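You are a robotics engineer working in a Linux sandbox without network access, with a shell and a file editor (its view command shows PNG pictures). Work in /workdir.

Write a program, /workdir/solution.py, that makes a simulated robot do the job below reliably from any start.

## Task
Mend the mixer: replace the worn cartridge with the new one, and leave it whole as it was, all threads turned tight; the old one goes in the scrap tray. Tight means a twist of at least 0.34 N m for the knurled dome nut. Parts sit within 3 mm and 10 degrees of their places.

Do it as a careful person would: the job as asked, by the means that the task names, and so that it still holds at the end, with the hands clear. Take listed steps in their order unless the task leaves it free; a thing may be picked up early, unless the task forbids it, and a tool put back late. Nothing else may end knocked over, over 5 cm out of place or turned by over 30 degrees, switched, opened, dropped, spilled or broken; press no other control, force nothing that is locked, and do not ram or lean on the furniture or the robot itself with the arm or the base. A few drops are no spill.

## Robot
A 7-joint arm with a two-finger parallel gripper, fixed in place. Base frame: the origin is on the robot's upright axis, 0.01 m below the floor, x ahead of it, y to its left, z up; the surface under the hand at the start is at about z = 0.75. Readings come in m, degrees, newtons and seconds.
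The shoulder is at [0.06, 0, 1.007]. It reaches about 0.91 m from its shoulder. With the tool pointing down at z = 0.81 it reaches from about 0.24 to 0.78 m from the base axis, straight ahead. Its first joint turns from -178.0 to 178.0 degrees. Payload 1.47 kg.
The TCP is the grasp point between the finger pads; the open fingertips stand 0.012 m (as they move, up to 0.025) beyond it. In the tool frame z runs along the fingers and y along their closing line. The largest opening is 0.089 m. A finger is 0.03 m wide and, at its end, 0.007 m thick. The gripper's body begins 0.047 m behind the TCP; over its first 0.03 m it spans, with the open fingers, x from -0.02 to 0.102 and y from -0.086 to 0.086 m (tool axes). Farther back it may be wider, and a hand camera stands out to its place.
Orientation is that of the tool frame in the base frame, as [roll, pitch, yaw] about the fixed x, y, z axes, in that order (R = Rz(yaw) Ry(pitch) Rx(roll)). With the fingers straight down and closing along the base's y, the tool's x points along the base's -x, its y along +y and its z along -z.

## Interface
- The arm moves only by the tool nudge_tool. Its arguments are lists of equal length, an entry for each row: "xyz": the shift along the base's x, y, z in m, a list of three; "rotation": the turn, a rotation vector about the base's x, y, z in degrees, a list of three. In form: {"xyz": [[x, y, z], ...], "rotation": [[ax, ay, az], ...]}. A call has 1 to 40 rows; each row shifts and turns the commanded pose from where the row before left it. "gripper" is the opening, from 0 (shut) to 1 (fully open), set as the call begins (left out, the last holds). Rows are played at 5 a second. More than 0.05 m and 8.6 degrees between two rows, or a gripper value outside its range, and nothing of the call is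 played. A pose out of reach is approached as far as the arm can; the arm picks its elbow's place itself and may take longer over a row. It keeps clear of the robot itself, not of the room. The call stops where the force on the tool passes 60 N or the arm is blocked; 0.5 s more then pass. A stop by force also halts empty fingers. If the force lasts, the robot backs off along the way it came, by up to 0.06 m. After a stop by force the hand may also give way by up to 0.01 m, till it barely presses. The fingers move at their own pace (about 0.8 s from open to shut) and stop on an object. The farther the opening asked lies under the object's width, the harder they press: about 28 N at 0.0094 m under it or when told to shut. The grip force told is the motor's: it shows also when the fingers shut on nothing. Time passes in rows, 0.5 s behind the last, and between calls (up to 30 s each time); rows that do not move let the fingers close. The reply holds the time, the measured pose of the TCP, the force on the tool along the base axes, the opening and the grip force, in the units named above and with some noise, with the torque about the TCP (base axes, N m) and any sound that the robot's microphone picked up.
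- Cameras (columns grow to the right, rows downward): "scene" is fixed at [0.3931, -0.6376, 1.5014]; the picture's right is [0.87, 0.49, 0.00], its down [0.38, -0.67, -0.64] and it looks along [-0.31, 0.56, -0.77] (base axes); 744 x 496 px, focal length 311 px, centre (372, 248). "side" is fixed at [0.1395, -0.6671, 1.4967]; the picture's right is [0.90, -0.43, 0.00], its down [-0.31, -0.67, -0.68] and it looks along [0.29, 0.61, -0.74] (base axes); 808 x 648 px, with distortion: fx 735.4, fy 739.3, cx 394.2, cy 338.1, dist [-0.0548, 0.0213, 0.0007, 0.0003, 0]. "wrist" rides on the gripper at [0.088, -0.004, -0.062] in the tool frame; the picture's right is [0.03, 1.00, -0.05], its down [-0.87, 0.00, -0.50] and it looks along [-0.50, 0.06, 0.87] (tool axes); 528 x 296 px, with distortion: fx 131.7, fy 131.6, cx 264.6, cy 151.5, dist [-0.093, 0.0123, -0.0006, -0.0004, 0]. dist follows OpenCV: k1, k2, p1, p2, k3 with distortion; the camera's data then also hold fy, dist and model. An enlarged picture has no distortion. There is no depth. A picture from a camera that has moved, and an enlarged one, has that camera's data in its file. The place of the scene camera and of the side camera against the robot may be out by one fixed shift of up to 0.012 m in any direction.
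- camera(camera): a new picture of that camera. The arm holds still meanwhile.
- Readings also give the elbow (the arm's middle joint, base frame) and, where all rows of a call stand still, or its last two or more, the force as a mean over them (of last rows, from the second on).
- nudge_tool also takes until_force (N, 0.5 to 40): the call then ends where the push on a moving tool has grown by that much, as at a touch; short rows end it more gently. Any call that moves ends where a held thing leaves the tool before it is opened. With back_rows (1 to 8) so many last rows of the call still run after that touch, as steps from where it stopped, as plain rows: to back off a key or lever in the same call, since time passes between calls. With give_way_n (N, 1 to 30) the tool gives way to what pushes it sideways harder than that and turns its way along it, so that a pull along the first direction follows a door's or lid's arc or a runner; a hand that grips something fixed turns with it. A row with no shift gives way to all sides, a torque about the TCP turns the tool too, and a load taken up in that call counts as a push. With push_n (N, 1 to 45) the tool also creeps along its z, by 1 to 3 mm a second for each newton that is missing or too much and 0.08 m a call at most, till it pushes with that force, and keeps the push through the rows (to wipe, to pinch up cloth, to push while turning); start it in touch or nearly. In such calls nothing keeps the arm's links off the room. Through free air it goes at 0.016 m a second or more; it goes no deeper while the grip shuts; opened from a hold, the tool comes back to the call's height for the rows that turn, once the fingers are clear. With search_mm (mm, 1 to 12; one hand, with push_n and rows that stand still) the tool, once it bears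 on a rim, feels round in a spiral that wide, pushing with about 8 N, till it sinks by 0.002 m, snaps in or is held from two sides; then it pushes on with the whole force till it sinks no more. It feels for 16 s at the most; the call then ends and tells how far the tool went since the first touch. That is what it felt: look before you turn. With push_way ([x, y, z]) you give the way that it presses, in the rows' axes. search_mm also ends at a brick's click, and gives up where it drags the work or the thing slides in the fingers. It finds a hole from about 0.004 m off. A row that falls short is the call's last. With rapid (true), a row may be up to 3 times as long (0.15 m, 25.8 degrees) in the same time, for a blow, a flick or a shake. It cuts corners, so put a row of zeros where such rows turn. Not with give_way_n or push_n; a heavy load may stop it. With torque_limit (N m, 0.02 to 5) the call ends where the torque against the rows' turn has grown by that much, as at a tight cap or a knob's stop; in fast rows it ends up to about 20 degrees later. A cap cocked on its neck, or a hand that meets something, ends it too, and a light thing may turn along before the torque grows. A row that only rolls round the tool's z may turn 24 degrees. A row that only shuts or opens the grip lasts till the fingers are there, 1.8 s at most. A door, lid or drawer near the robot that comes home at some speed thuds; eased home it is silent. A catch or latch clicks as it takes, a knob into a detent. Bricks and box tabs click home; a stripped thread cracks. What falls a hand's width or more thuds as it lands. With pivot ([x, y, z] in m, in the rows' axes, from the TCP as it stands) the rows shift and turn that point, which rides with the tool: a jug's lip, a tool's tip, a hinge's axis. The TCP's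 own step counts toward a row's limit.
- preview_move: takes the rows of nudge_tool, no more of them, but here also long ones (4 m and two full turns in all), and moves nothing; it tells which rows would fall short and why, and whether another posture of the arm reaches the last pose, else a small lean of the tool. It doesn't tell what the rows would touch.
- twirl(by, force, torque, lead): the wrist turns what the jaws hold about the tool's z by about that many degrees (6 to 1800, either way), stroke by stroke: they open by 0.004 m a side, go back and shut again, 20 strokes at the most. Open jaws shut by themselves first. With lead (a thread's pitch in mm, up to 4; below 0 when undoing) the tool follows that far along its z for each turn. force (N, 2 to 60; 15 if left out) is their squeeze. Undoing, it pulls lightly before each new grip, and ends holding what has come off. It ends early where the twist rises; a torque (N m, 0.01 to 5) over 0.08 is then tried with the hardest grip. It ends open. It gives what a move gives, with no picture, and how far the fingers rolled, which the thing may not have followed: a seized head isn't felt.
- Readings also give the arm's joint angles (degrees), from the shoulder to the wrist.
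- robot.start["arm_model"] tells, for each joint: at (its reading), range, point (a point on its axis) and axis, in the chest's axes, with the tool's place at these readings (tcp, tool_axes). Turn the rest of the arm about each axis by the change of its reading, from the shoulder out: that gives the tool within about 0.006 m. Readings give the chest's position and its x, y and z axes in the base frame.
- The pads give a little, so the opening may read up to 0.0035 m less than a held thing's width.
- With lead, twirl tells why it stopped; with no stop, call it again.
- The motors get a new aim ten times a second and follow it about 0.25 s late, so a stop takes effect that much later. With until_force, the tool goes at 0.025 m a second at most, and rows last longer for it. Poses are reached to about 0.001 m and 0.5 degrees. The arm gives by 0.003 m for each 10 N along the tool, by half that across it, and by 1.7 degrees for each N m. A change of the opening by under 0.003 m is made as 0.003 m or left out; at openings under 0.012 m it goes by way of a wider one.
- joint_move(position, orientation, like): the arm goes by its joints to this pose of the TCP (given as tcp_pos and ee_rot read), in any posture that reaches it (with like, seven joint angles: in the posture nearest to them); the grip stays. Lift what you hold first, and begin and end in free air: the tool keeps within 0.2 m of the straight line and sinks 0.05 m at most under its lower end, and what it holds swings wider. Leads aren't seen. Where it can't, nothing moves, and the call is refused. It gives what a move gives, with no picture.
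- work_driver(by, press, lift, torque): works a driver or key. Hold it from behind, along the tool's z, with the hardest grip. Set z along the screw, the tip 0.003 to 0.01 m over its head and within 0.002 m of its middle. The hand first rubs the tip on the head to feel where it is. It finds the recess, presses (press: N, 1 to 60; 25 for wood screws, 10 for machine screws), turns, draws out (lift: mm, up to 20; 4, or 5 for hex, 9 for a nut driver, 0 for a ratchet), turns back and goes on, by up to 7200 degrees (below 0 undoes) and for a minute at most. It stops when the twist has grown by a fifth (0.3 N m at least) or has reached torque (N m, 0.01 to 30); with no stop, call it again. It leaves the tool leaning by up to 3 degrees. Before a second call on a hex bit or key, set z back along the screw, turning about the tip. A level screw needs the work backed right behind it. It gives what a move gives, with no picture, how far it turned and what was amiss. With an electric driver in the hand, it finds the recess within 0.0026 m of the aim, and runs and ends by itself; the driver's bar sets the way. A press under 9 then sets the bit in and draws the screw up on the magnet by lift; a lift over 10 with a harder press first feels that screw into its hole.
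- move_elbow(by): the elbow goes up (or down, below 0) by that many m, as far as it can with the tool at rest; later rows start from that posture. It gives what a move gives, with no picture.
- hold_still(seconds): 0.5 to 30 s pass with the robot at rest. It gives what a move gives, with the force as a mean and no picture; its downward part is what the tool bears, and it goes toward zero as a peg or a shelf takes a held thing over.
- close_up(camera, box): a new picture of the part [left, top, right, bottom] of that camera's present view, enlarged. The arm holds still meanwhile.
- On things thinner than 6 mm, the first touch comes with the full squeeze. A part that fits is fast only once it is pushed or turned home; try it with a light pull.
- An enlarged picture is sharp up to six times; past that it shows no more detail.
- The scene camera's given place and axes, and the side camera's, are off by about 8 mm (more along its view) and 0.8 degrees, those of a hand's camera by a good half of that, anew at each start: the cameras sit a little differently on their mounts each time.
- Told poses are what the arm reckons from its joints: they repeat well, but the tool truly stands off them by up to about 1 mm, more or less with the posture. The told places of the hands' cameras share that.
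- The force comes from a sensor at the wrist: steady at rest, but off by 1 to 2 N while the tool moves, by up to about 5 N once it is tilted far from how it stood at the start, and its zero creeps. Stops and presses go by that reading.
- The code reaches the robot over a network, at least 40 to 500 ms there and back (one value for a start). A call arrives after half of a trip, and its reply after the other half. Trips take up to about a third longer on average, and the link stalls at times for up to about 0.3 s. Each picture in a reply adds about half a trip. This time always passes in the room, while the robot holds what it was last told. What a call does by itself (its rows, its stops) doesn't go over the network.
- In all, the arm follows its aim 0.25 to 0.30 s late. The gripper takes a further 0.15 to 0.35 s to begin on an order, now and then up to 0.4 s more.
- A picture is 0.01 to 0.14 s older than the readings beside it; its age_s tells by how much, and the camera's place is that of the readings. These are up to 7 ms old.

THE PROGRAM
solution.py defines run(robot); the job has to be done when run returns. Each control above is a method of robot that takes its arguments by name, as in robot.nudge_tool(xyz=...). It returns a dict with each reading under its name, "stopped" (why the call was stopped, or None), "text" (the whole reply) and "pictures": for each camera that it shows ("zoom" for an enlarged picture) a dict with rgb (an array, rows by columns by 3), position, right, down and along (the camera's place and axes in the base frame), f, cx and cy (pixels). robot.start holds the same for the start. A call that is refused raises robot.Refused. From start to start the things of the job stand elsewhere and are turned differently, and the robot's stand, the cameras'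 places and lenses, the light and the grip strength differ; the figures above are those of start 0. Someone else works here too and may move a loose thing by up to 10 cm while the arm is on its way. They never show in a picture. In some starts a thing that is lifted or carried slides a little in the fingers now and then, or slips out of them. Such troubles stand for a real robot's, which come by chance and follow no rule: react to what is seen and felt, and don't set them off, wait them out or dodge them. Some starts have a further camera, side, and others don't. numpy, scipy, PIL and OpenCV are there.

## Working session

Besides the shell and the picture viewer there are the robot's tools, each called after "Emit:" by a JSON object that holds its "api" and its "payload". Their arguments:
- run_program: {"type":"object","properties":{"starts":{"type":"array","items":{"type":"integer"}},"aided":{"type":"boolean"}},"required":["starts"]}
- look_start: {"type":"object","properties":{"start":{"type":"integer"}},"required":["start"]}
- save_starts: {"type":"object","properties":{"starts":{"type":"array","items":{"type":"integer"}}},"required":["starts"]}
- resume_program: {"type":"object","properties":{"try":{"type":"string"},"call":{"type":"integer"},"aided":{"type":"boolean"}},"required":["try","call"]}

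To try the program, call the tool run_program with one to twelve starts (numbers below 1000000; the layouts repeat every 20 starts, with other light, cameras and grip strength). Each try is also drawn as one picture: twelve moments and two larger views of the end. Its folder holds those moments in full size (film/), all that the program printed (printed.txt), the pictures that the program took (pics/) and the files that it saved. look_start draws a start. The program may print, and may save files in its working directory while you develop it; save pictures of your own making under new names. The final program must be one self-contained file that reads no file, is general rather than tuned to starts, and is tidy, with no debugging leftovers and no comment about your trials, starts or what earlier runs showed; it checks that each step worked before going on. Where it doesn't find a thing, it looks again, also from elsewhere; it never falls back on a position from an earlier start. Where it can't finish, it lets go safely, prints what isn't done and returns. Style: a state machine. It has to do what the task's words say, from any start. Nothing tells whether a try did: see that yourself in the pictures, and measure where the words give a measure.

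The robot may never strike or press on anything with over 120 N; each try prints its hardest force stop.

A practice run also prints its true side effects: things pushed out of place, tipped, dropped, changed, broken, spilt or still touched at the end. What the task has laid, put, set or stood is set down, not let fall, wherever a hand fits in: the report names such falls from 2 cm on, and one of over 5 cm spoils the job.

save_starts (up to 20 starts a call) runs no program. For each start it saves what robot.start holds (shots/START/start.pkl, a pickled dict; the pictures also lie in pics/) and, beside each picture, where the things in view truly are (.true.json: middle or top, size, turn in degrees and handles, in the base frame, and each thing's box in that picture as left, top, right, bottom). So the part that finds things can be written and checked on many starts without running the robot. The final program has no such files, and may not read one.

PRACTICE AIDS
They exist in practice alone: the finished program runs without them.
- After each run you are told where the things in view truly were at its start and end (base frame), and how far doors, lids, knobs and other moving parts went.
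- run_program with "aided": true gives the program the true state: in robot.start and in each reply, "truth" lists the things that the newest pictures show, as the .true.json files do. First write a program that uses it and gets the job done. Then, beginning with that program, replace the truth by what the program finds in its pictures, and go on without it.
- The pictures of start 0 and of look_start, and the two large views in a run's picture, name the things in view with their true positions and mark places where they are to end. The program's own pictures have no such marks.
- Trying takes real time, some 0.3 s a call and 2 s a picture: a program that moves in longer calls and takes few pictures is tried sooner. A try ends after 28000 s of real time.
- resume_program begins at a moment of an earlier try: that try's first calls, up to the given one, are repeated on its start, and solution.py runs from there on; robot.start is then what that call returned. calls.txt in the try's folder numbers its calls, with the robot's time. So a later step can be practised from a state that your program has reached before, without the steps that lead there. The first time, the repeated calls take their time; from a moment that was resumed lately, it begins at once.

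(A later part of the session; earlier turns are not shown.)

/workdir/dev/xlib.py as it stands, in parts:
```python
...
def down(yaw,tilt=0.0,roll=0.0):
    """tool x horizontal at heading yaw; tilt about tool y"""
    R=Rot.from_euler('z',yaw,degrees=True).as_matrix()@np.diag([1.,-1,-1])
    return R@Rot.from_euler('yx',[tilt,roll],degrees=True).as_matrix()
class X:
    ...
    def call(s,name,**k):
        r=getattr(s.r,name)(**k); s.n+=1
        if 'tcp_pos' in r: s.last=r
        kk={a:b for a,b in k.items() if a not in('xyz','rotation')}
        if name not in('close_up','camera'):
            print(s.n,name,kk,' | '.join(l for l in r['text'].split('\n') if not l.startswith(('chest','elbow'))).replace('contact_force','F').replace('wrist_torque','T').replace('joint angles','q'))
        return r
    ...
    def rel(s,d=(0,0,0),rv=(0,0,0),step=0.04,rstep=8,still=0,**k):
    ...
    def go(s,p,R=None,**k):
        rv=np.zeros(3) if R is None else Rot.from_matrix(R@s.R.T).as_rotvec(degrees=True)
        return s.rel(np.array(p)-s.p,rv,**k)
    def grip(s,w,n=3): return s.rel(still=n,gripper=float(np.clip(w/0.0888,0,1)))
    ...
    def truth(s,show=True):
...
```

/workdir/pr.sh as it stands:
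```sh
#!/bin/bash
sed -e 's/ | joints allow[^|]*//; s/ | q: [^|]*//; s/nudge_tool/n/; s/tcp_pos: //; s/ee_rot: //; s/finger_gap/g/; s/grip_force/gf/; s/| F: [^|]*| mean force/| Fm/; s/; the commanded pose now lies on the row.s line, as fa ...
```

```bash
cd /workdir; ./pr.sh runs/006_start0 | egrep -v "body|lever|worn" | egrep "until|hold|twirl|name|^(3[89]|4[0-9]|5[0-2]) "| cut -c1-260
```

```text
    {'name': 'new cartridge','centre': [0.427,-0.056,0.912],'size': [0.034,0.036,0.066],'yaw': -86.0,'tilt': 1,'foot_top_z': [0.878,0.945]}
    {'name': 'knurled dome nut','centre': [0.509,0.05,0.765],'size': [0.051,0.051,0.031],'yaw': -109.0,'tilt': 0,'foot_top_z': [0.75,0.78]}
14 n {'until_force': 4} t: 216.3 | [0.4273,-0.0587,0.905] | [179.6,0.3,4.1] | F: [-2.7,-1.9,0.2] | T: [0.02,0.14,0.0] | g: 0.0087 | gf: 28.0
15 hold_still {'seconds': 0.5} t: 217.4 | [0.4273,-0.0586,0.9049] | [179.6,0.3,4.1] | Fm: [-2.44,-1.92,0.01] | T: [0.02,0.14,0.0] | g: 0.0087 | gf: 27.8
18 n {'until_force': 4} t: 221.6 | [0.4264,-0.0581,0.9053] | [179.4,0.0,3.7] | F: [0.7,-2.7,-0.2] | T: [-0.13,0.0,0.0] | g: 0.0087 | gf: 28.0
19 hold_still {'seconds': 0.5} t: 222.6 | [0.4264,-0.058,0.9053] | [179.4,0.0,3.7] | Fm: [0.91,-2.7,-0.17] | T: [-0.13,0.03,0.0] | g: 0.0087 | gf: 27.9
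22 n {'until_force': 4} t: 226.8 | [0.4269,-0.0588,0.9049] | [179.9,-0.1,4.2] | F: [-0.3,-0.4,-0.4] | T: [0.06,-0.03,0.0] | g: 0.0087 | gf: 28.5
23 hold_still {'seconds': 0.5} t: 227.9 | [0.4269,-0.0587,0.9049] | [179.9,-0.2,4.2] | Fm: [-0.2,-0.4,-0.55] | T: [0.06,-0.01,0.01] | g: 0.0087 | gf: 28.2
26 n {'until_force': 4} t: 232.1 | [0.4272,-0.0595,0.9041] | [-179.8,0.5,4.2] | F: [0.3,0.1,-0.6] | T: [0.03,0.05,0.0] | g: 0.0087 | gf: 28.2
27 hold_still {'seconds': 0.5} t: 233.1 | [0.4272,-0.0595,0.9042] | [-179.8,0.5,4.2] | Fm: [0.26,0.13,-0.68] | T: [0.02,0.03,0.01] | g: 0.0087 | gf: 28.3
30 n {'until_force': 4} t: 237.3 | [0.4259,-0.0589,0.9044] | [180.0,-0.1,4.2] | F: [0.7,-0.7,-0.8] | T: [0.09,-0.04,0.0] | g: 0.0087 | gf: 27.4
31 hold_still {'seconds': 0.5} t: 238.3 | [0.4261,-0.0586,0.905] | [180.0,-0.1,4.2] | Fm: [0.43,-0.69,-0.78] | T: [0.07,-0.01,0.01] | g: 0.0087 | gf: 27.3
34 n {'until_force': 4} t: 242.6 | [0.4264,-0.0584,0.9087] | [180.0,-0.1,11.5] | F: [0.1,0.1,0.6] | T: [0.03,0.03,0.0] | g: 0.0087 | gf: 27.8| stopped in row 7: TOUCH
35 hold_still {'seconds': 0.5} t: 243.7 | [0.4264,-0.0584,0.9087] | [180.0,-0.1,11.5] | Fm: [0.12,0.04,0.33] | T: [0.04,0.03,0.0] | g: 0.0087 | gf: 27.9
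38 n {'until_force': 4} t: 247.6 | [0.4268,-0.0586,0.9049] | [-180.0,0.2,8.2] | F: [0.3,-0.1,-0.6] | T: [0.11,0.03,0.0] | g: 0.0087 | gf: 27.4
39 hold_still {'seconds': 0.5} t: 248.7 | [0.4268,-0.0586,0.9051] | [-180.0,0.1,8.2] | Fm: [0.04,-0.01,-0.61] | T: [0.09,0.02,0.0] | g: 0.0087 | gf: 27.7
40 n {} t: 249.7 | [0.4262,-0.059,0.9175] | [179.9,0.1,8.2] | F: [0.0,-0.6,-0.4] | T: [0.1,0.0,0.01] | g: 0.0087 | gf: 27.7
41 n {} t: 250.9 | [0.4273,-0.0586,0.9185] | [179.9,0.1,3.9] | Fm: [-0.12,-0.59,-0.44] | T: [0.1,-0.04,0.0] | g: 0.0087 | gf: 27.8
42 n {'until_force': 4} t: 252.9 | [0.4271,-0.0586,0.904] | [179.9,0.2,3.9] | F: [-0.2,-0.4,-0.6] | T: [0.03,-0.03,0.01] | g: 0.0087 | gf: 27.5
43 n {} t: 254.1 | [0.4269,-0.0585,0.9019] | [179.9,0.1,3.9] | Fm: [0.06,-0.14,-0.3] | T: [0.03,-0.02,0.01] | g: 0.0087 | gf: 27.6
44 n {} t: 255.3 | [0.4273,-0.0587,0.901] | [179.9,0.1,3.9] | Fm: [-0.13,-0.38,0.6] | T: [0.06,0.04,0.0] | g: 0.0087 | gf: 27.9
45 n {} t: 256.5 | [0.4273,-0.0587,0.901] | [-180.0,0.2,3.9] | Fm: [-1.57,-0.16,4.35] | T: [0.05,0.1,0.01] | g: 0.0087 | gf: 28.1
46 n {} t: 257.7 | [0.4273,-0.0587,0.8993] | [179.9,0.3,3.9] | Fm: [-2.7,-0.32,6.1] | T: [0.08,0.14,0.01] | g: 0.0087 | gf: 27.7
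47 n {} t: 258.9 | [0.4273,-0.0589,0.8968] | [180.0,0.3,3.9] | Fm: [-3.03,-0.18,5.94] | T: [0.09,0.1,0.01] | g: 0.0087 | gf: 27.5
48 n {} t: 260.1 | [0.4271,-0.0591,0.8958] | [180.0,0.3,3.9] | Fm: [-3.31,-0.19,7.58] | T: [0.13,0.18,0.0] | g: 0.0087 | gf: 28.2
49 n {} t: 261.3 | [0.4275,-0.0589,0.8951] | [180.0,0.3,3.9] | Fm: [-4.64,0.07,10.42] | T: [0.13,0.26,0.01] | g: 0.0087 | gf: 27.9
50 n {} t: 262.5 | [0.4273,-0.0589,0.8928] | [180.0,0.3,3.9] | Fm: [-4.48,0.21,10.19] | T: [0.1,0.22,0.01] | g: 0.0087 | gf: 27.9
51 n {} t: 263.7 | [0.4275,-0.0591,0.891] | [180.0,0.3,3.9] | Fm: [-4.36,-0.12,10.07] | T: [0.14,0.2,0.01] | g: 0.0087 | gf: 27.7
52 n {} t: 264.9 | [0.4274,-0.0589,0.889] | [180.0,0.3,3.9] | Fm: [-4.69,0.4,10.56] | T: [0.07,0.22,0.01] | g: 0.0087 | gf: 28.0
    {'name': 'new cartridge','centre': [0.426,-0.059,0.85],'size': [0.034,0.036,0.066],'yaw': -86.0,'tilt': 1,'foot_top_z': [0.817,0.883]}
    {'name': 'knurled dome nut','centre': [0.509,0.05,0.765],'size': [0.051,0.051,0.031],'yaw': -109.0,'tilt': 0,'foot_top_z': [0.75,0.78]}
68 n {'until_force': 4} t: 287.1 | [0.4274,-0.0588,0.8625] | [-179.8,-0.4,4.5] | F: [0.4,-0.9,0.1] | T: [0.15,-0.05,0.02] | g: 0.0504 | gf: 27.9| stopped in row 17: TOUCH
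    {'name': 'new cartridge','centre': [0.426,-0.059,0.85],'size': [0.034,0.036,0.066],'yaw': -86.0,'tilt': 1,'foot_top_z': [0.817,0.883]}
    {'name': 'knurled dome nut','centre': [0.427,-0.059,0.852],'size': [0.051,0.051,0.031],'yaw': -108.0,'tilt': 0,'foot_top_z': [0.837,0.868]}
72 twirl {'by': 1500,'force': 20,'lead': 2,'torque': 0.5} t: 355.2 | [0.4265,-0.0583,0.8582] | [-179.9,0.0,-165.7] | Fm: [-0.23,-0.53,-0.14] | T: [0.07,-0.06,0.01] | g: 0.0743 | gf: 0.1| fingers rolled: 1070.0 | strokes: 7
    {'name': 'new cartridge','centre': [0.426,-0.058,0.85],'size': [0.034,0.036,0.066],'yaw': -86.0,'tilt': 0,'foot_top_z': [0.817,0.883]}
    {'name': 'knurled dome nut','centre': [0.427,-0.058,0.848],'size': [0.051,0.051,0.031],'yaw': -99.0,'tilt': 0,'foot_top_z': [0.833,0.863]}
```

```bash
cd /workdir; grep -n twirl runs/006_start0/printed.txt;  ./pr.sh runs/006_start0 | egrep "^(5|53) "; tail -5 runs/006_start0/calls.txt
cat > dev/e5.py <<'E'
def run(robot):
    print({k:v for k,v in robot.start.items() if k not in('pictures','truth')})
    x=X(robot); c=np.array([0.4268,-0.0588,0]); R=down(4); Z=np.array([0,0,1.])
    x.rel(rv=[0,0,169.7+30],rstep=20)
    x.go(c+Z*0.8582,down(34),still=2)
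    x.grip(0)
    for i in range(10): x.rel(rv=[0,0,-1.0],still=2)
    x.truth()
    x.grip(0.07)
    x.go(c+Z*0.94,R)
    l=np.array([0.4295,-0.218,0])
    x.go(l+Z*0.94,R)
    x.go(l+Z*0.80,R)
    x.go(l+Z*0.776,R,step=0.01,still=2)
    x.grip(0)
    x.go(l+Z*0.94,R)
    x.go(c+Z*0.94,R)
    x.go(c+Z*0.915,R,step=0.01,still=2)
    x.truth()
    for off in ([0.003,0,0],[0.002,0,0],[0,0.002,0],[0,-0.002,0],[-0.002,0,0]):
        x.go(c+off+Z*0.913,R,step=0.01,still=2)
        x.rel([0,0,-0.011],step=0.002,until_force=4)
        x.call('hold_still',seconds=0.5)
        x.go(c+off+Z*0.913,R,step=0.01)
    for dy in (10,5):
        x.go(c+Z*0.913,down(4+dy),step=0.01,still=2)
        x.rel([0,0,-0.011],step=0.002,until_force=4)
        x.call('hold_still',seconds=0.5)
        x.go(c+Z*0.913,step=0.01)
    x.go(c+Z*0.913,R,step=0.01,still=2)
    x.rel([0,0,-0.012],step=0.002,until_force=4)
    for i in range(11): x.rel([0,0,-0.0015],still=2)
    x.truth()
    x.grip(0.07)
    x.go(c+Z*1.0,R)
    x.truth()
E
cat dev/xlib.py dev/e5.py > solution.py
```

```text
76:72 twirl {'by': 1500, 'force': 20, 'lead': 2, 'torque': 0.5} t: 355.2 | tcp_pos: [0.4265, -0.0583, 0.8582] | ee_rot: [-179.9, 0.0, -165.7] | F: [-0.3, -0.5, -0.2] | mean force: [-0.23, -0.53, -0.14] | T: [0.07, -0.06, 0.01] | finger_gap: 0.0743 | grip_force: 0.1 | q: [-19.3, -9.2, 10.4, 146.4, 2.3, 42.5, 155.0] | fingers rolled: 1070.0 | strokes: 7
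5 n {'gripper': 0.0} t: 206.9 | [0.4497,0.1378,0.8253] | [-180.0,-0.3,97.0] | Fm: [-0.11,-0.39,0.14] | T: [0.07,-0.02,0.01] | g: 0.0087 | gf: 27.8
53 n {} t: 266.1 | [0.4274,-0.059,0.8881] | [180.0,0.3,3.9] | Fm: [-6.08,0.64,12.1] | T: [0.06,0.17,0.0] | g: 0.0087 | gf: 28.5
195 287.3 s camera
196 355.2 s twirl
197 355.2 s camera
198 355.3 s camera
199 355.4 s camera
```

Emit:
{"api": "resume_program", "payload": {"try": "006_start0", "call": 196, "aided": true}}

```text
start 0: the program ran to its end; ended at 442 s after 77 calls; force stops 0; side effects: none; picture: runs/007_start0/film.png
truly, at the start (base frame, m): mixer body middle [0.395, -0.061, 0.795], turned -86.0 degrees; new cartridge middle [0.449, 0.137, 0.787], turned 7.0 degrees; knurled dome nut middle [0.427, -0.059, 0.849], turned -109.0 degrees; mixer lever middle [0.395, -0.061, 0.884], turned -86.0 degrees; fct scrap top [0.37, -0.351, 0.754], turned -113.0 degrees; white spares tray middle [0.46, 0.155, 0.756], turned -126.0 degrees; mixer leaflet middle [0.711, -0.19, 0.878], turned -97.0 degrees
truly, at the end (base frame, m): mixer body middle [0.395, -0.061, 0.795], turned -85.0 degrees; knurled dome nut middle [0.426, -0.058, 0.848], turned -113.0 degrees; mixer lever middle [0.395, -0.061, 0.885], turned -86.0 degrees; worn cartridge middle [0.37, -0.35, 0.787], turned -86.0 degrees; fct scrap top [0.37, -0.351, 0.754], turned -113.0 degrees; white spares tray middle [0.46, 0.155, 0.756], turned -126.0 degrees; mixer leaflet middle [0.711, -0.19, 0.878], turned -97.0 degrees; scrap tray middle [0.37, -0.351, 0.762], turned -113.0 degrees
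3, 1.85, 15.87] | T: [0.08, 0.05, 0.01] | finger_gap: 0.0405 | grip_force: 28.0 | q: [-4.8, -13.2, -4.3, 143.6, -1.0, 49.4, -12.3] | joints allow a turn about the tool's z of: [190.0, -170.0]
69 nudge_tool {} t: 437.3 | tcp_pos: [0.4274, -0.0587, 0.8946] | ee_rot: [-179.8, -0.3, 4.0] | F: [-9.0, 2.1, 20.1] | mean force: [-8.99, 2.16, 20.01] | T: [0.1, 0.07, 0.0] | finger_gap: 0.0405 | grip_force: 28.4 | q: [-4.8, -13.2, -4.3, 143.6, -1.0, 49.3, -12.3] | joints allow a turn about the tool's z of: [190.0, -170.0]
    {'name': 'mixer body', 'centre': [0.395, -0.061, 0.795], 'size': [0.165, 0.151, 0.09], 'yaw': -85.0, 'tilt': 0, 'foot_top_z': [0.75, 0.84]}
    {'name': 'new cartridge', 'centre': [0.425, -0.058, 0.85], 'size': [0.034, 0.036, 0.066], 'yaw': -86.0, 'tilt': 0, 'foot_top_z': [0.817, 0.883]}
    {'name': 'knurled dome nut', 'centre': [0.426, -0.058, 0.848], 'size': [0.051, 0.051, 0.031], 'yaw': -113.0, 'tilt': 0, 'foot_top_z': [0.833, 0.863]}
    {'name': 'mixer lever', 'centre': [0.395, -0.061, 0.885], 'size': [0.041, 0.104, 0.035], 'yaw': -86.0, 'tilt': 0, 'foot_top_z': [0.867, 0.902]}
    {'name': 'worn cartridge', 'centre': [0.37, -0.35, 0.787], 'size': [0.034, 0.036, 0.066], 'yaw': -86.0, 'tilt': 0, 'foot_top_z': [0.754, 0.82]}
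73 nudge_tool {'gripper': 0.7882882882882883} t: 440.1 | tcp_pos: [0.4272, -0.0586, 0.8948] | ee_rot: [-179.9, -0.3, 4.0] | F: [-0.4, -0.4, 0.2] | mean force: [-0.55, -0.31, 0.43] | T: [0.05, -0.09, 0.01] | finger_gap: 0.0704 | grip_force: 0.2 | q: [-4.8, -13.4, -4.3, 143.7, -1.0, 49.3, -12.3] | joints allow a turn about the tool's z of: [190.0, -170.0]
74 nudge_tool {} t: 441.4 | tcp_pos: [0.4259, -0.0591, 0.9894] | ee_rot: [180.0, 0.4, 4.0] | F: [-0.2, -0.7, -0.4] | T: [0.09, -0.07, 0.0] | finger_gap: 0.0704 | grip_force: 0.2 | q: [-4.8, -19.7, -3.9, 132.8, -1.5, 67.2, -11.9] | joints allow a turn about the tool's z of: [250.0, -220.0]
    {'name': 'mixer body', 'centre': [0.395, -0.061, 0.795], 'size': [0.165, 0.151, 0.09], 'yaw': -85.0, 'tilt': 0, 'foot_top_z': [0.75, 0.84]}
    {'name': 'knurled dome nut', 'centre': [0.426, -0.058, 0.848], 'size': [0.051, 0.051, 0.031], 'yaw': -113.0, 'tilt': 0, 'foot_top_z': [0.833, 0.863]}
    {'name': 'mixer lever', 'centre': [0.395, -0.061, 0.885], 'size': [0.041, 0.104, 0.035], 'yaw': -86.0, 'tilt': 0, 'foot_top_z': [0.867, 0.902]}
    {'name': 'worn cartridge', 'centre': [0.37, -0.35, 0.787], 'size': [0.034, 0.036, 0.066], 'yaw': -86.0, 'tilt': 0, 'foot_top_z': [0.754, 0.82]}
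```

```bash
cd /workdir; head -1 runs/007_start0/printed.txt | cut -c1-200; ./pr.sh runs/007_start0 | tail -n +2 | egrep -v "body|worn|new cart" | cut -c1-200 | sed 's/ | gf: [0-9.]*//; s/ t: [0-9.]* |//'
```

```text
{'stopped': None, 'text': 't: 354.2\ntcp_pos: [0.4262, -0.0582, 0.8552]\nee_rot: [179.7, -0.8, -165.8]\ncontact_force: [-0.4, -0.7, -0.2]\nmean force: [-0.5, -0.75, -0.27]\nwrist_torque: [0.11, -0.07,
1 n {} [0.4264,-0.0585,0.8549] | [179.7,-0.5,34.1] | F: [-0.3,-0.7,-0.4] | T: [0.11,-0.06,0.01] | g: 0.0743
2 n {} [0.4262,-0.0586,0.8582] | [179.9,0.1,34.1] | Fm: [-0.13,-0.62,-0.06] | T: [0.06,-0.02,0.01] | g: 0.0743
3 n {'gripper': 0.0} [0.4261,-0.0586,0.8582] | [179.9,0.1,34.1] | Fm: [-0.07,-0.35,-0.07] | T: [0.06,-0.04,0.02] | g: 0.0504
4 n {} [0.4261,-0.0586,0.8582] | [179.9,0.1,33.1] | Fm: [0.14,-0.33,-0.33] | T: [0.09,-0.01,0.04] | g: 0.0504
5 n {} [0.4261,-0.0586,0.8582] | [179.9,0.1,32.1] | Fm: [-0.06,-0.35,-0.32] | T: [0.06,-0.03,0.04] | g: 0.0504
6 n {} [0.4261,-0.0586,0.8582] | [179.9,0.1,31.1] | Fm: [0.11,-0.79,-0.33] | T: [0.25,-0.03,0.03] | g: 0.0504
7 n {} [0.4261,-0.0586,0.8582] | [179.9,0.1,30.1] | Fm: [0.1,-0.57,-0.12] | T: [0.26,-0.06,0.0] | g: 0.0504
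8 n {} [0.4261,-0.0586,0.8582] | [179.9,0.1,29.1] | Fm: [0.1,-0.76,-0.22] | T: [0.07,0.02,-0.02] | g: 0.0504
9 n {} [0.4261,-0.0586,0.8582] | [179.9,0.1,28.1] | Fm: [0.01,-0.66,0.14] | T: [-0.02,0.02,0.04] | g: 0.0504
10 n {} [0.4261,-0.0585,0.8582] | [179.9,0.1,27.1] | Fm: [-0.11,-0.53,-0.1] | T: [0.13,-0.04,-0.02] | g: 0.0504
11 n {} [0.4261,-0.0585,0.8582] | [179.9,0.1,26.1] | Fm: [-1.53,1.97,0.53] | T: [-0.05,-0.02,-0.01] | g: 0.0504
12 n {} [0.4261,-0.0585,0.8582] | [179.9,0.1,25.1] | Fm: [-0.55,-0.14,-0.29] | T: [-0.06,-0.03,-0.02] | g: 0.0504
13 n {} [0.4261,-0.0585,0.8582] | [179.8,0.1,24.1] | Fm: [-1.57,1.62,0.6] | T: [0.24,-0.04,-0.03] | g: 0.0504
    {'name': 'knurled dome nut','centre': [0.426,-0.058,0.848],'size': [0.051,0.051,0.031],'yaw': -113.0,'tilt': 0,'foot_top_z': [0.833,0.863]}
    {'name': 'mixer lever','centre': [0.398,-0.22,0.767],'size': [0.041,0.104,0.035],'yaw': -86.0,'tilt': 0,'foot_top_z': [0.75,0.784]}
17 n {'gripper': 0.7882882882882883} [0.4263,-0.0591,0.8583] | [179.9,-0.4,24.2] | Fm: [-0.4,0.17,0.16] | T: [0.09,-0.01,0.0] | g: 0.0704
18 n {} [0.4267,-0.0588,0.9403] | [179.9,0.1,3.7] | F: [-0.2,-0.2,-1.0] | T: [0.04,-0.06,0.0] | g: 0.0704
19 n {} [0.4296,-0.218,0.9398] | [-179.8,0.3,3.9] | F: [-0.4,-0.1,-0.5] | T: [0.01,-0.08,0.0] | g: 0.0704
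20 n {} [0.4298,-0.2174,0.7996] | [-179.9,-0.1,4.3] | F: [-0.4,-0.5,0.0] | T: [0.08,-0.06,0.01] | g: 0.0704
21 n {} [0.4295,-0.2183,0.7767] | [-179.9,-0.1,3.9] | Fm: [-0.05,-0.84,-0.71] | T: [0.13,-0.06,0.01] | g: 0.0704
22 n {'gripper': 0.0} [0.4295,-0.2184,0.7768] | [-180.0,-0.1,3.9] | Fm: [-0.24,-0.86,-0.57] | T: [0.11,-0.05,0.01] | g: 0.0405
23 n {} [0.4286,-0.2174,0.9391] | [-180.0,-0.1,3.9] | F: [-0.1,-0.3,-1.6] | T: [0.05,-0.05,0.01] | g: 0.0405
24 n {} [0.4283,-0.0595,0.9399] | [179.9,0.2,3.9] | F: [-0.1,-0.6,-1.5] | T: [0.08,-0.04,0.01] | g: 0.0405
25 n {} [0.427,-0.0593,0.9153] | [-179.9,-0.2,4.4] | Fm: [-0.11,-0.48,-1.46] | T: [0.05,-0.08,0.0] | g: 0.0405
    {'name': 'knurled dome nut','centre': [0.426,-0.058,0.848],'size': [0.051,0.051,0.031],'yaw': -113.0,'tilt': 0,'foot_top_z': [0.833,0.863]}
    {'name': 'mixer lever','centre': [0.395,-0.062,0.904],'size': [0.041,0.104,0.035],'yaw': -85.0,'tilt': 2,'foot_top_z': [0.885,0.924]}
29 n {} [0.4288,-0.0582,0.9128] | [179.9,0.2,3.9] | Fm: [-0.29,-0.46,-0.76] | T: [0.09,-0.08,0.01] | g: 0.0405
30 n {'until_force': 4} [0.4293,-0.0582,0.9102] | [179.9,0.2,3.9] | F: [0.1,-0.5,-0.1] | T: [0.08,0.0,0.01] | g: 0.0405| stopped in row 4: TOUCH
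31 hold_still {'seconds': 0.5} [0.4293,-0.0582,0.9102] | [179.9,0.2,3.9] | Fm: [0.02,-0.49,-0.41] | T: [0.07,-0.01,0.0] | g: 0.0405
32 n {} [0.4297,-0.0591,0.9128] | [179.9,0.2,3.9] | F: [0.2,-0.2,-1.3] | T: [0.02,-0.02,0.02] | g: 0.0405
33 n {} [0.4288,-0.0582,0.9132] | [-179.9,-0.3,3.8] | Fm: [-0.02,-0.42,-1.08] | T: [0.04,-0.04,0.01] | g: 0.0405
34 n {'until_force': 4} [0.4293,-0.0583,0.9102] | [-179.9,-0.3,3.8] | F: [-0.5,-0.4,0.3] | T: [0.05,-0.08,0.01] | g: 0.0405| stopped in row 4: TOUCH
35 hold_still {'seconds': 0.5} [0.4293,-0.0583,0.9102] | [-179.9,-0.3,3.9] | Fm: [-0.47,-0.43,0.07] | T: [0.04,-0.08,0.01] | g: 0.0405
36 n {} [0.4279,-0.0587,0.9132] | [179.9,0.2,3.9] | F: [-0.1,-0.3,-1.7] | T: [0.05,-0.05,0.01] | g: 0.0405
37 n {} [0.4272,-0.0567,0.913] | [-179.9,-0.2,3.9] | Fm: [-0.17,-0.6,-1.42] | T: [0.08,-0.04,0.01] | g: 0.0405
38 n {'until_force': 4} [0.4273,-0.0575,0.9082] | [-179.9,-0.2,3.9] | F: [-0.7,-1.0,-0.7] | T: [0.06,-0.05,0.01] | g: 0.0405| stopped in row 5: TOUCH
39 hold_still {'seconds': 0.5} [0.4273,-0.0575,0.9082] | [-179.9,-0.2,3.9] | Fm: [-0.62,-1.12,-0.98] | T: [0.05,-0.05,0.01] | g: 0.0405
40 n {} [0.4262,-0.0562,0.9135] | [-179.9,-0.2,4.4] | F: [-0.6,-0.7,-1.5] | T: [0.09,-0.12,0.0] | g: 0.0405
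41 n {} [0.4274,-0.0612,0.9129] | [179.9,0.2,3.9] | Fm: [-0.13,-0.55,-1.55] | T: [0.08,-0.04,0.01] | g: 0.0405
42 n {'until_force': 4} [0.4276,-0.0613,0.9102] | [179.9,0.3,3.9] | F: [-0.2,-0.4,0.3] | T: [0.06,-0.02,0.01] | g: 0.0405| stopped in row 4: TOUCH
43 hold_still {'seconds': 0.5} [0.4276,-0.0613,0.9102] | [179.9,0.3,3.9] | Fm: [-0.24,-0.47,0.19] | T: [0.06,-0.02,0.01] | g: 0.0405
44 n {} [0.4267,-0.0598,0.9131] | [179.9,0.2,3.9] | F: [0.0,-0.4,-1.7] | T: [0.06,-0.03,0.0] | g: 0.0405
45 n {} [0.4241,-0.0594,0.9127] | [-179.9,-0.2,3.9] | Fm: [-0.14,-0.55,-1.31] | T: [0.05,-0.07,0.01] | g: 0.0405
46 n {'until_force': 4} [0.4258,-0.059,0.9072] | [-179.9,-0.3,3.9] | F: [1.2,-0.1,-0.8] | T: [0.1,-0.07,0.0] | g: 0.0405| stopped in row 6: TOUCH
47 hold_still {'seconds': 0.5} [0.4252,-0.0594,0.908] | [-179.9,-0.3,3.9] | Fm: [1.27,-0.27,-0.81] | T: [0.09,-0.03,0.01] | g: 0.0405
48 n {} [0.4239,-0.0584,0.9122] | [179.9,0.2,4.4] | F: [0.1,-0.4,-1.3] | T: [0.04,-0.04,0.01] | g: 0.0405
49 n {} [0.4268,-0.0592,0.9129] | [180.0,-0.1,13.5] | Fm: [0.1,-0.29,-1.33] | T: [0.02,-0.04,0.01] | g: 0.0405
50 n {'until_force': 4} [0.4273,-0.059,0.9088] | [180.0,-0.1,13.4] | F: [-0.7,-0.3,-0.3] | T: [0.09,-0.04,0.01] | g: 0.0405| stopped in row 5: TOUCH
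51 hold_still {'seconds': 0.5} [0.4273,-0.059,0.9088] | [180.0,-0.1,13.4] | Fm: [-0.56,-0.24,-0.52] | T: [0.09,-0.02,0.01] | g: 0.0405
52 n {} [0.4268,-0.0592,0.9128] | [180.0,-0.1,13.4] | F: [-0.2,-0.5,-1.4] | T: [0.08,-0.06,0.01] | g: 0.0405
53 n {} [0.4268,-0.0591,0.9135] | [-180.0,-0.1,9.4] | Fm: [-0.36,-0.6,-1.3] | T: [0.08,-0.09,0.02] | g: 0.0405
54 n {'until_force': 4} [0.4264,-0.0584,0.9069] | [-180.0,-0.1,9.4] | F: [-0.2,-0.4,-0.6] | T: [0.08,-0.04,0.01] | g: 0.0405| stopped in row 6: TOUCH
55 hold_still {'seconds': 0.5} [0.4264,-0.0584,0.9069] | [-180.0,-0.1,9.4] | Fm: [-0.12,-0.39,-0.93] | T: [0.09,-0.02,0.01] | g: 0.0405
56 n {} [0.4272,-0.0587,0.9135] | [-180.0,-0.1,9.4] | F: [-0.3,-0.7,-1.2] | T: [0.1,-0.08,0.01] | g: 0.0405
57 n {} [0.4268,-0.0586,0.9126] | [-179.8,0.0,3.9] | Fm: [-0.19,-0.76,-1.37] | T: [0.1,-0.07,0.01] | g: 0.0405
58 n {'until_force': 4} [0.4265,-0.0587,0.9006] | [-179.8,0.0,3.9] | F: [-0.3,-0.3,-1.3] | T: [0.03,-0.08,0.01] | g: 0.0405
59 n {} [0.4264,-0.0587,0.8993] | [-179.8,0.0,3.9] | Fm: [-0.4,-0.18,-1.4] | T: [0.01,-0.12,0.01] | g: 0.0405
60 n {} [0.4266,-0.0588,0.8981] | [-179.8,0.0,3.9] | Fm: [-0.02,-0.42,-1.52] | T: [0.04,-0.03,0.01] | g: 0.0405
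61 n {} [0.4265,-0.0588,0.8962] | [-179.8,0.0,4.0] | Fm: [-0.32,0.28,-1.2] | T: [0.02,0.03,0.01] | g: 0.0405
62 n {} [0.4264,-0.0585,0.8955] | [-179.8,0.0,3.9] | Fm: [-0.74,-0.31,-0.02] | T: [0.1,-0.04,0.01] | g: 0.0405
63 n {} [0.4265,-0.0585,0.8953] | [-179.8,0.1,4.0] | Fm: [-1.67,-0.2,3.65] | T: [0.09,0.07,0.02] | g: 0.0405
64 n {} [0.4272,-0.0586,0.8948] | [-179.9,0.0,4.0] | Fm: [-1.82,0.09,5.09] | T: [0.05,0.01,0.01] | g: 0.0405
65 n {} [0.4272,-0.0587,0.8947] | [-179.9,-0.1,4.0] | Fm: [-2.25,1.07,7.48] | T: [0.06,0.02,0.01] | g: 0.0405
66 n {} [0.4273,-0.0587,0.8947] | [-179.9,-0.2,4.0] | Fm: [-4.22,1.49,11.35] | T: [0.04,0.05,0.02] | g: 0.0405
67 n {} [0.4274,-0.0587,0.8947] | [-179.9,-0.2,4.0] | Fm: [-5.5,1.69,13.76] | T: [0.07,0.04,0.01] | g: 0.0405
68 n {} [0.4274,-0.0587,0.8947] | [-179.8,-0.2,4.0] | Fm: [-6.73,1.85,15.87] | T: [0.08,0.05,0.01] | g: 0.0405
69 n {} [0.4274,-0.0587,0.8946] | [-179.8,-0.3,4.0] | Fm: [-8.99,2.16,20.01] | T: [0.1,0.07,0.0] | g: 0.0405
    {'name': 'knurled dome nut','centre': [0.426,-0.058,0.848],'size': [0.051,0.051,0.031],'yaw': -113.0,'tilt': 0,'foot_top_z': [0.833,0.863]}
    {'name': 'mixer lever','centre': [0.395,-0.061,0.885],'size': [0.041,0.104,0.035],'yaw': -86.0,'tilt': 0,'foot_top_z': [0.867,0.902]}
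73 n {'gripper': 0.7882882882882883} [0.4272,-0.0586,0.8948] | [-179.9,-0.3,4.0] | Fm: [-0.55,-0.31,0.43] | T: [0.05,-0.09,0.01] | g: 0.0704
74 n {} [0.4259,-0.0591,0.9894] | [180.0,0.4,4.0] | F: [-0.2,-0.7,-0.4] | T: [0.09,-0.07,0.0] | g: 0.0704
    {'name': 'knurled dome nut','centre': [0.426,-0.058,0.848],'size': [0.051,0.051,0.031],'yaw': -113.0,'tilt': 0,'foot_top_z': [0.833,0.863]}
    {'name': 'mixer lever','centre': [0.395,-0.061,0.885],'size': [0.041,0.104,0.035],'yaw': -86.0,'tilt': 0,'foot_top_z': [0.867,0.902]}
```

```bash
cd /workdir; cat > pr.sh <<'E'
#!/bin/bash
sed -e 's/ | joints allow[^|]*//; s/ | q: [^|]*//; s/nudge_tool/n/; s/tcp_pos: //; s/ee_rot: //; s/finger_gap/g/; s/ | grip_force: [0-9.]*//; s/| F: [^|]*| mean force/| Fm/; s/; the commanded pose now lies on the row.s line, as far along as the tool got//; s/the force on the tool changed by as much as was asked/TOUCH/; s/, /,/g; s/ | / /g' -e "s/'size': [^]]*],//; s/'//g" "$1/printed.txt"
E
cat > dev/e6.py <<'E'
def run(robot):
    x=X(robot); c=np.array([0.4268,-0.0588,0]); R=down(4); Z=np.array([0,0,1.])
    x.rel(rv=[0,0,169.7+80],rstep=20)
    x.go(c+Z*0.857,down(84),still=2)
    x.grip(0)
    r=x.rel([0,0,-0.0009],rv=[0,0,-160.0],rstep=4.1,torque_limit=0.15)
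    if not r['stopped']:
        x.grip(0.062); x.rel(rv=[0,0,160],rstep=20); x.grip(0)
        r=x.rel([0,0,-0.0009],rv=[0,0,-160.0],rstep=4.1,torque_limit=0.15)
    x.truth()
    for i in range(10):
        r=x.rel(rv=[0,0,-3.0],still=2)
    x.truth()
    x.grip(0.062); x.go(c+Z*0.857,R,still=2); x.grip(0)
    for i in range(4): x.rel([0,0,0.002],still=2)
    x.truth()
    print('.'*1900)
E
cat dev/xlib.py dev/e6.py > solution.py
```

```text
(no output)
```

Emit:
{"api": "resume_program", "payload": {"try": "006_start0", "call": 196, "aided": true}}

```text
start 0: the program ran to its end; ended at 387 s after 30 calls; force stops 0; side effects: fct nut is still touched; picture: runs/008_start0/film.png
truly, at the start (base frame, m): mixer body middle [0.395, -0.061, 0.795], turned -86.0 degrees; new cartridge middle [0.449, 0.137, 0.787], turned 7.0 degrees; knurled dome nut middle [0.427, -0.059, 0.849], turned -109.0 degrees; mixer lever middle [0.395, -0.061, 0.884], turned -86.0 degrees; fct scrap top [0.37, -0.351, 0.754], turned -113.0 degrees; white spares tray middle [0.46, 0.155, 0.756], turned -126.0 degrees; mixer leaflet middle [0.711, -0.19, 0.878], turned -97.0 degrees
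truly, at the end (base frame, m): mixer body middle [0.397, -0.05, 0.797], turned -106.0 degrees; new cartridge middle [0.425, -0.059, 0.853], turned -107.0 degrees; knurled dome nut middle [0.426, -0.059, 0.852], turned -151.0 degrees; mixer lever middle [0.398, -0.22, 0.767], turned -86.0 degrees; worn cartridge middle [0.37, -0.35, 0.787], turned -86.0 degrees; fct scrap top [0.37, -0.351, 0.754], turned -113.0 degrees; white spares tray middle [0.46, 0.155, 0.756], turned -126.0 degrees; mixer leaflet middle [0.711, -0.19, 0.878], turned -97.0 degrees; scrap tray middle [0.37, -0.351, 0.762], turned -113.0 degrees; green t-shirt middle [0.666, 0.28, 0.785], its own corners (two of the hem, then the upper outer ends) [[0.587, 0.295, 0.753], [0.665, 0.303, 0.751], [0.671, 0.18, 0.751], [0.616, 0.359, 0.752]], the middle of its top edge [0.752, 0.216, 0.751], 17% lying open
    {'name': 'new cartridge', 'centre': [0.425, -0.059, 0.853], 'size': [0.034, 0.036, 0.066], 'yaw': -107.0, 'tilt': 2, 'foot_top_z': [0.819, 0.887]}
    {'name': 'knurled dome nut', 'centre': [0.426, -0.059, 0.852], 'size': [0.051, 0.051, 0.031], 'yaw': -151.0, 'tilt': 2, 'foot_top_z': [0.835, 0.868]}
    {'name': 'mixer lever', 'centre': [0.398, -0.22, 0.767], 'size': [0.041, 0.104, 0.035], 'yaw': -86.0, 'tilt': 0, 'foot_top_z': [0.75, 0.784]}
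    {'name': 'worn cartridge', 'centre': [0.37, -0.35, 0.787], 'size': [0.034, 0.036, 0.066], 'yaw': -86.0, 'tilt': 0, 'foot_top_z': [0.754, 0.82]}
............................................................................................................................................................................................................................................................................................................................................................................................................................................................................................................................................................................................................................................................................................................................................................................................................................................................................................................................................................................................................................................................................................................................................................................................................................................................................................................................................................................................................................................................................................................................................................................................................................................................................................................................................................................................................................................................................................................................................................................
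```

```bash
cd /workdir; ./pr.sh runs/008_start0 | egrep -v "lever|worn|new cart|\.\.\.\." | cut -c1-300
```

```text
1 n {} t: 357.4 [0.4264,-0.0586,0.8547] [179.9,-0.6,84.2] F: [-0.3,-0.9,-0.3] T: [0.14,-0.06,0.01] g: 0.0743
2 n {} t: 358.6 [0.4266,-0.0583,0.8568] [179.9,0.1,84.0] Fm: [-0.38,-0.51,-0.17] T: [0.07,-0.08,0.0] g: 0.0743
3 n {gripper: 0.0} t: 360.8 [0.4263,-0.0588,0.8582] [179.8,-0.2,84.0] Fm: [-0.82,-0.14,1.28] T: [0.03,0.07,-0.01] g: 0.0499
4 n {torque_limit: 0.15} t: 362.6 [0.4262,-0.0587,0.8581] [179.8,0.0,63.8] F: [0.5,-0.7,0.3] T: [0.06,-0.07,-0.24] g: 0.0499| stopped in row 7: the torque grew by the amount asked; the commanded pose is now the measured one
    {name: mixer body,centre: [0.395,-0.061,0.795],yaw: -85.0,tilt: 0,foot_top_z: [0.75,0.84]}
    {name: knurled dome nut,centre: [0.426,-0.058,0.848],yaw: -124.0,tilt: 0,foot_top_z: [0.833,0.863]}
8 n {} t: 364.1 [0.4262,-0.0587,0.8581] [179.9,0.0,61.9] Fm: [0.14,-1.2,0.54] T: [-0.04,0.04,0.15] g: 0.0499
9 n {} t: 365.3 [0.4262,-0.0588,0.8581] [179.9,0.1,59.1] Fm: [-0.41,-1.07,0.28] T: [-0.04,0.01,0.14] g: 0.0499
10 n {} t: 366.5 [0.4261,-0.0589,0.858] [180.0,0.1,56.1] Fm: [0.0,-1.01,0.09] T: [0.26,0.17,0.35] g: 0.0499
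11 n {} t: 367.6 [0.426,-0.0591,0.858] [-180.0,0.1,52.9] Fm: [-0.55,-1.08,-0.16] T: [0.05,0.03,0.15] g: 0.0499
12 n {} t: 368.9 [0.4262,-0.059,0.8579] [180.0,0.2,50.1] Fm: [-0.48,-1.27,-0.06] T: [-0.11,0.02,0.2] g: 0.0499
13 n {} t: 370.0 [0.426,-0.0591,0.8578] [-180.0,0.0,46.9] Fm: [-0.05,-1.15,-0.09] T: [0.26,0.25,0.32] g: 0.0499
14 n {} t: 371.2 [0.4264,-0.0589,0.8577] [-180.0,0.1,43.7] Fm: [-1.82,-1.79,0.45] T: [-0.07,-0.04,-0.02] g: 0.0499
15 n {} t: 372.4 [0.4266,-0.0588,0.8577] [-180.0,0.1,40.8] Fm: [-0.74,-1.04,-0.04] T: [0.17,0.09,0.2] g: 0.0499
16 n {} t: 373.6 [0.4266,-0.0588,0.8574] [179.9,0.3,37.8] Fm: [0.06,-1.17,-0.01] T: [0.35,0.18,0.17] g: 0.0499
17 n {} t: 374.8 [0.4262,-0.0591,0.8573] [179.9,-0.1,34.5] Fm: [-0.23,-1.35,-0.28] T: [0.52,0.13,0.16] g: 0.0499
    {name: mixer body,centre: [0.396,-0.05,0.795],yaw: -106.0,tilt: 0,foot_top_z: [0.75,0.84]}
    {name: knurled dome nut,centre: [0.426,-0.059,0.848],yaw: -151.0,tilt: 0,foot_top_z: [0.833,0.863]}
21 n {gripper: 0.6981981981981982} t: 377.3 [0.4259,-0.0583,0.8583] [179.9,-0.1,34.5] Fm: [-0.32,-0.7,-1.49] T: [0.07,-0.1,0.0] g: 0.0623
22 n {} t: 379.1 [0.4273,-0.0588,0.8569] [179.9,-0.1,3.9] Fm: [-0.26,-0.28,-0.3] T: [0.04,-0.08,0.01] g: 0.0623
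23 n {gripper: 0.0} t: 381.6 [0.4274,-0.0588,0.857] [-180.0,-0.1,3.9] Fm: [-0.32,-0.26,-0.14] T: [0.53,-0.03,0.24] g: 0.0504
24 n {} t: 382.8 [0.427,-0.0588,0.857] [-180.0,0.0,4.0] Fm: [1.03,-0.49,-4.96] T: [-0.37,0.04,-0.04] g: 0.0504
25 n {} t: 384.0 [0.4267,-0.0591,0.8572] [180.0,0.1,4.0] Fm: [0.34,-0.58,-10.48] T: [-0.13,0.06,-0.02] g: 0.0504
26 n {} t: 385.2 [0.4265,-0.0591,0.8583] [179.8,-0.2,3.9] Fm: [-0.07,-0.53,-13.16] T: [-0.01,-0.12,-0.01] g: 0.0504
27 n {} t: 386.4 [0.4272,-0.0593,0.8608] [179.7,-0.3,3.9] Fm: [-0.09,-0.29,-13.46] T: [-0.04,-0.17,-0.01] g: 0.0504
    {name: mixer body,centre: [0.397,-0.05,0.797],yaw: -106.0,tilt: 2,foot_top_z: [0.748,0.846]}
    {name: knurled dome nut,centre: [0.426,-0.059,0.852],yaw: -151.0,tilt: 2,foot_top_z: [0.835,0.868]}
```

```bash
cd /workdir; cat >> dev/xlib.py <<'E'
    def avg(s,n=8,tag=''):
        Ts=[];Fs=[]
        for i in range(n):
            r=s.r.hold_still(seconds=0.5); s.n+=1; s.last=r; Ts.append(r['wrist_torque']); Fs.append(r['mean force'])
        T=s.truth(False); b=T['mixer body']; nu=T['knurled dome nut']
        print(s.n,tag,'avgT',np.round(np.mean(Ts,0),2),'sd',np.round(np.std(Ts,0)[2],2),'F',np.round(np.mean(Fs,0),1),r['tcp_pos'],r['ee_rot'],r['finger_gap'],'body',b['yaw'],'nut',nu['yaw'],nu['foot_top_z'])
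E
cat > dev/e6.py <<'E'
def run(robot):
    x=X(robot); c=np.array([0.4262,-0.0588,0]); R=down(4); Z=np.array([0,0,1.])
    x.rel(rv=[0,0,169.7+80],rstep=20)
    x.go(c+Z*0.859,down(84),still=2)
    x.grip(0)
    x.avg()
    x.rel(still=15,push_n=30)
    x.avg()
    for i in range(14):
        r=x.rel(rv=[0,0,-5.0],rstep=2.5,push_n=30)
        x.avg()
    for i in range(10):
        r=x.rel(rv=[0,0,3.0],rstep=1.5,push_n=30)
        x.avg()
E
cat dev/xlib.py dev/e6.py > solution.py
```

```text
(no output)
```

Emit:
{"api": "resume_program", "payload": {"try": "006_start0", "call": 196, "aided": true}}

```text
start 0: the program ran to its end; ended at 616 s after 314 calls; force stops 0; side effects: fct body is still touched; fct nut is still touched; picture: runs/009_start0/film.png
truly, at the start (base frame, m): mixer body middle [0.395, -0.061, 0.795], turned -86.0 degrees; new cartridge middle [0.449, 0.137, 0.787], turned 7.0 degrees; knurled dome nut middle [0.427, -0.059, 0.849], turned -109.0 degrees; mixer lever middle [0.395, -0.061, 0.884], turned -86.0 degrees; fct scrap top [0.37, -0.351, 0.754], turned -113.0 degrees; white spares tray middle [0.46, 0.155, 0.756], turned -126.0 degrees; mixer leaflet middle [0.711, -0.19, 0.878], turned -97.0 degrees
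truly, at the end (base frame, m): mixer body middle [0.409, -0.051, 0.795], turned -98.0 degrees; new cartridge middle [0.44, -0.055, 0.85], turned -98.0 degrees; knurled dome nut middle [0.441, -0.055, 0.848], turned -127.0 degrees; mixer lever middle [0.398, -0.22, 0.767], turned -86.0 degrees; worn cartridge middle [0.37, -0.35, 0.787], turned -86.0 degrees; fct scrap top [0.37, -0.351, 0.754], turned -113.0 degrees; white spares tray middle [0.46, 0.155, 0.756], turned -126.0 degrees; mixer leaflet middle [0.711, -0.19, 0.878], turned -97.0 degrees; scrap tray middle [0.37, -0.351, 0.762], turned -113.0 degrees; green t-shirt middle [0.666, 0.28, 0.785], its own corners (two of the hem, then the upper outer ends) [[0.587, 0.295, 0.753], [0.665, 0.303, 0.751], [0.671, 0.18, 0.751], [0.616, 0.359, 0.752]], the middle of its top edge [0.752, 0.216, 0.751], 17% lying open
6, -8.0, -7.9, 146.5, 0.1, 39.9, -37.2] | joints allow a turn about the tool's z of: [210.0, -140.0]
254  avgT [ 0.68 -0.15 -0.49] sd 0.1 F [ 0.5  2.7 30.7] [0.4342, -0.0588, 0.8546] [179.9, -1.8, 28.1] 0.0497 body -98.0 nut -142.0 [0.833, 0.863]
255 nudge_tool {'push_n': 30} t: 568.2 | tcp_pos: [0.4353, -0.0588, 0.8546] | ee_rot: [179.9, -1.8, 30.6] | F: [2.5, 3.4, 29.0] | T: [0.63, -0.17, -0.76] | finger_gap: 0.0499 | grip_force: 27.3 | q: [-1.4, -7.7, -8.0, 146.1, 0.0, 40.2, -39.9] | joints allow a turn about the tool's z of: [220.0, -140.0]
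266  avgT [ 0.64 -0.07 -0.48] sd 0.11 F [ 2.5  3.2 29.4] [0.4353, -0.0587, 0.8546] [179.8, -1.6, 31.2] 0.0499 body -98.0 nut -140.0 [0.833, 0.863]
267 nudge_tool {'push_n': 30} t: 577.9 | tcp_pos: [0.4356, -0.0589, 0.8546] | ee_rot: [179.8, -1.8, 33.6] | F: [3.9, 2.8, 28.3] | T: [0.74, -0.11, -0.6] | finger_gap: 0.0499 | grip_force: 27.9 | q: [-1.2, -7.7, -8.2, 146.1, 0.0, 40.1, -43.0] | joints allow a turn about the tool's z of: [220.0, -130.0]
278  avgT [ 0.57 -0.09 -0.42] sd 0.08 F [ 3.8  2.3 28.3] [0.4356, -0.0589, 0.8545] [179.8, -1.8, 34.3] 0.0499 body -98.0 nut -138.0 [0.833, 0.863]
279 nudge_tool {'push_n': 30} t: 587.6 | tcp_pos: [0.4358, -0.0591, 0.8545] | ee_rot: [179.8, -1.6, 37.0] | F: [2.6, 2.8, 31.1] | T: [0.69, 0.07, -0.44] | finger_gap: 0.0499 | grip_force: 28.0 | q: [-1.0, -7.5, -8.4, 145.9, -0.1, 40.3, -46.3] | joints allow a turn about the tool's z of: [220.0, -130.0]
290  avgT [ 0.63  0.1  -0.38] sd 0.06 F [ 3.4  2.3 30.7] [0.4357, -0.0592, 0.8543] [179.9, -1.7, 37.3] 0.0499 body -98.0 nut -135.0 [0.833, 0.863]
291 nudge_tool {'push_n': 30} t: 597.3 | tcp_pos: [0.4361, -0.0592, 0.8543] | ee_rot: [180.0, -1.7, 40.2] | F: [4.8, 1.5, 30.8] | T: [0.9, 0.41, -0.34] | finger_gap: 0.0499 | grip_force: 28.2 | q: [-0.8, -7.4, -8.7, 145.7, 0.2, 40.5, -49.9] | joints allow a turn about the tool's z of: [220.0, -130.0]
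302  avgT [ 0.82  0.33 -0.23] sd 0.08 F [ 4.8  1.5 30.9] [0.4361, -0.0592, 0.8544] [180.0, -1.7, 40.4] 0.0499 body -98.0 nut -131.0 [0.833, 0.863]
303 nudge_tool {'push_n': 30} t: 607.1 | tcp_pos: [0.4365, -0.0593, 0.8546] | ee_rot: [-179.9, -1.7, 42.8] | F: [4.2, 2.2, 30.7] | T: [0.75, 0.29, -0.43] | finger_gap: 0.0497 | grip_force: 27.4 | q: [-0.6, -7.2, -8.9, 145.5, 0.4, 40.7, -52.6] | joints allow a turn about the tool's z of: [230.0, -120.0]
314  avgT [ 0.76  0.25 -0.47] sd 0.01 F [ 3.9  2.1 30.7] [0.4366, -0.0593, 0.8546] [-179.9, -1.7, 43.1] 0.0497 body -98.0 nut -127.0 [0.833, 0.863]
```

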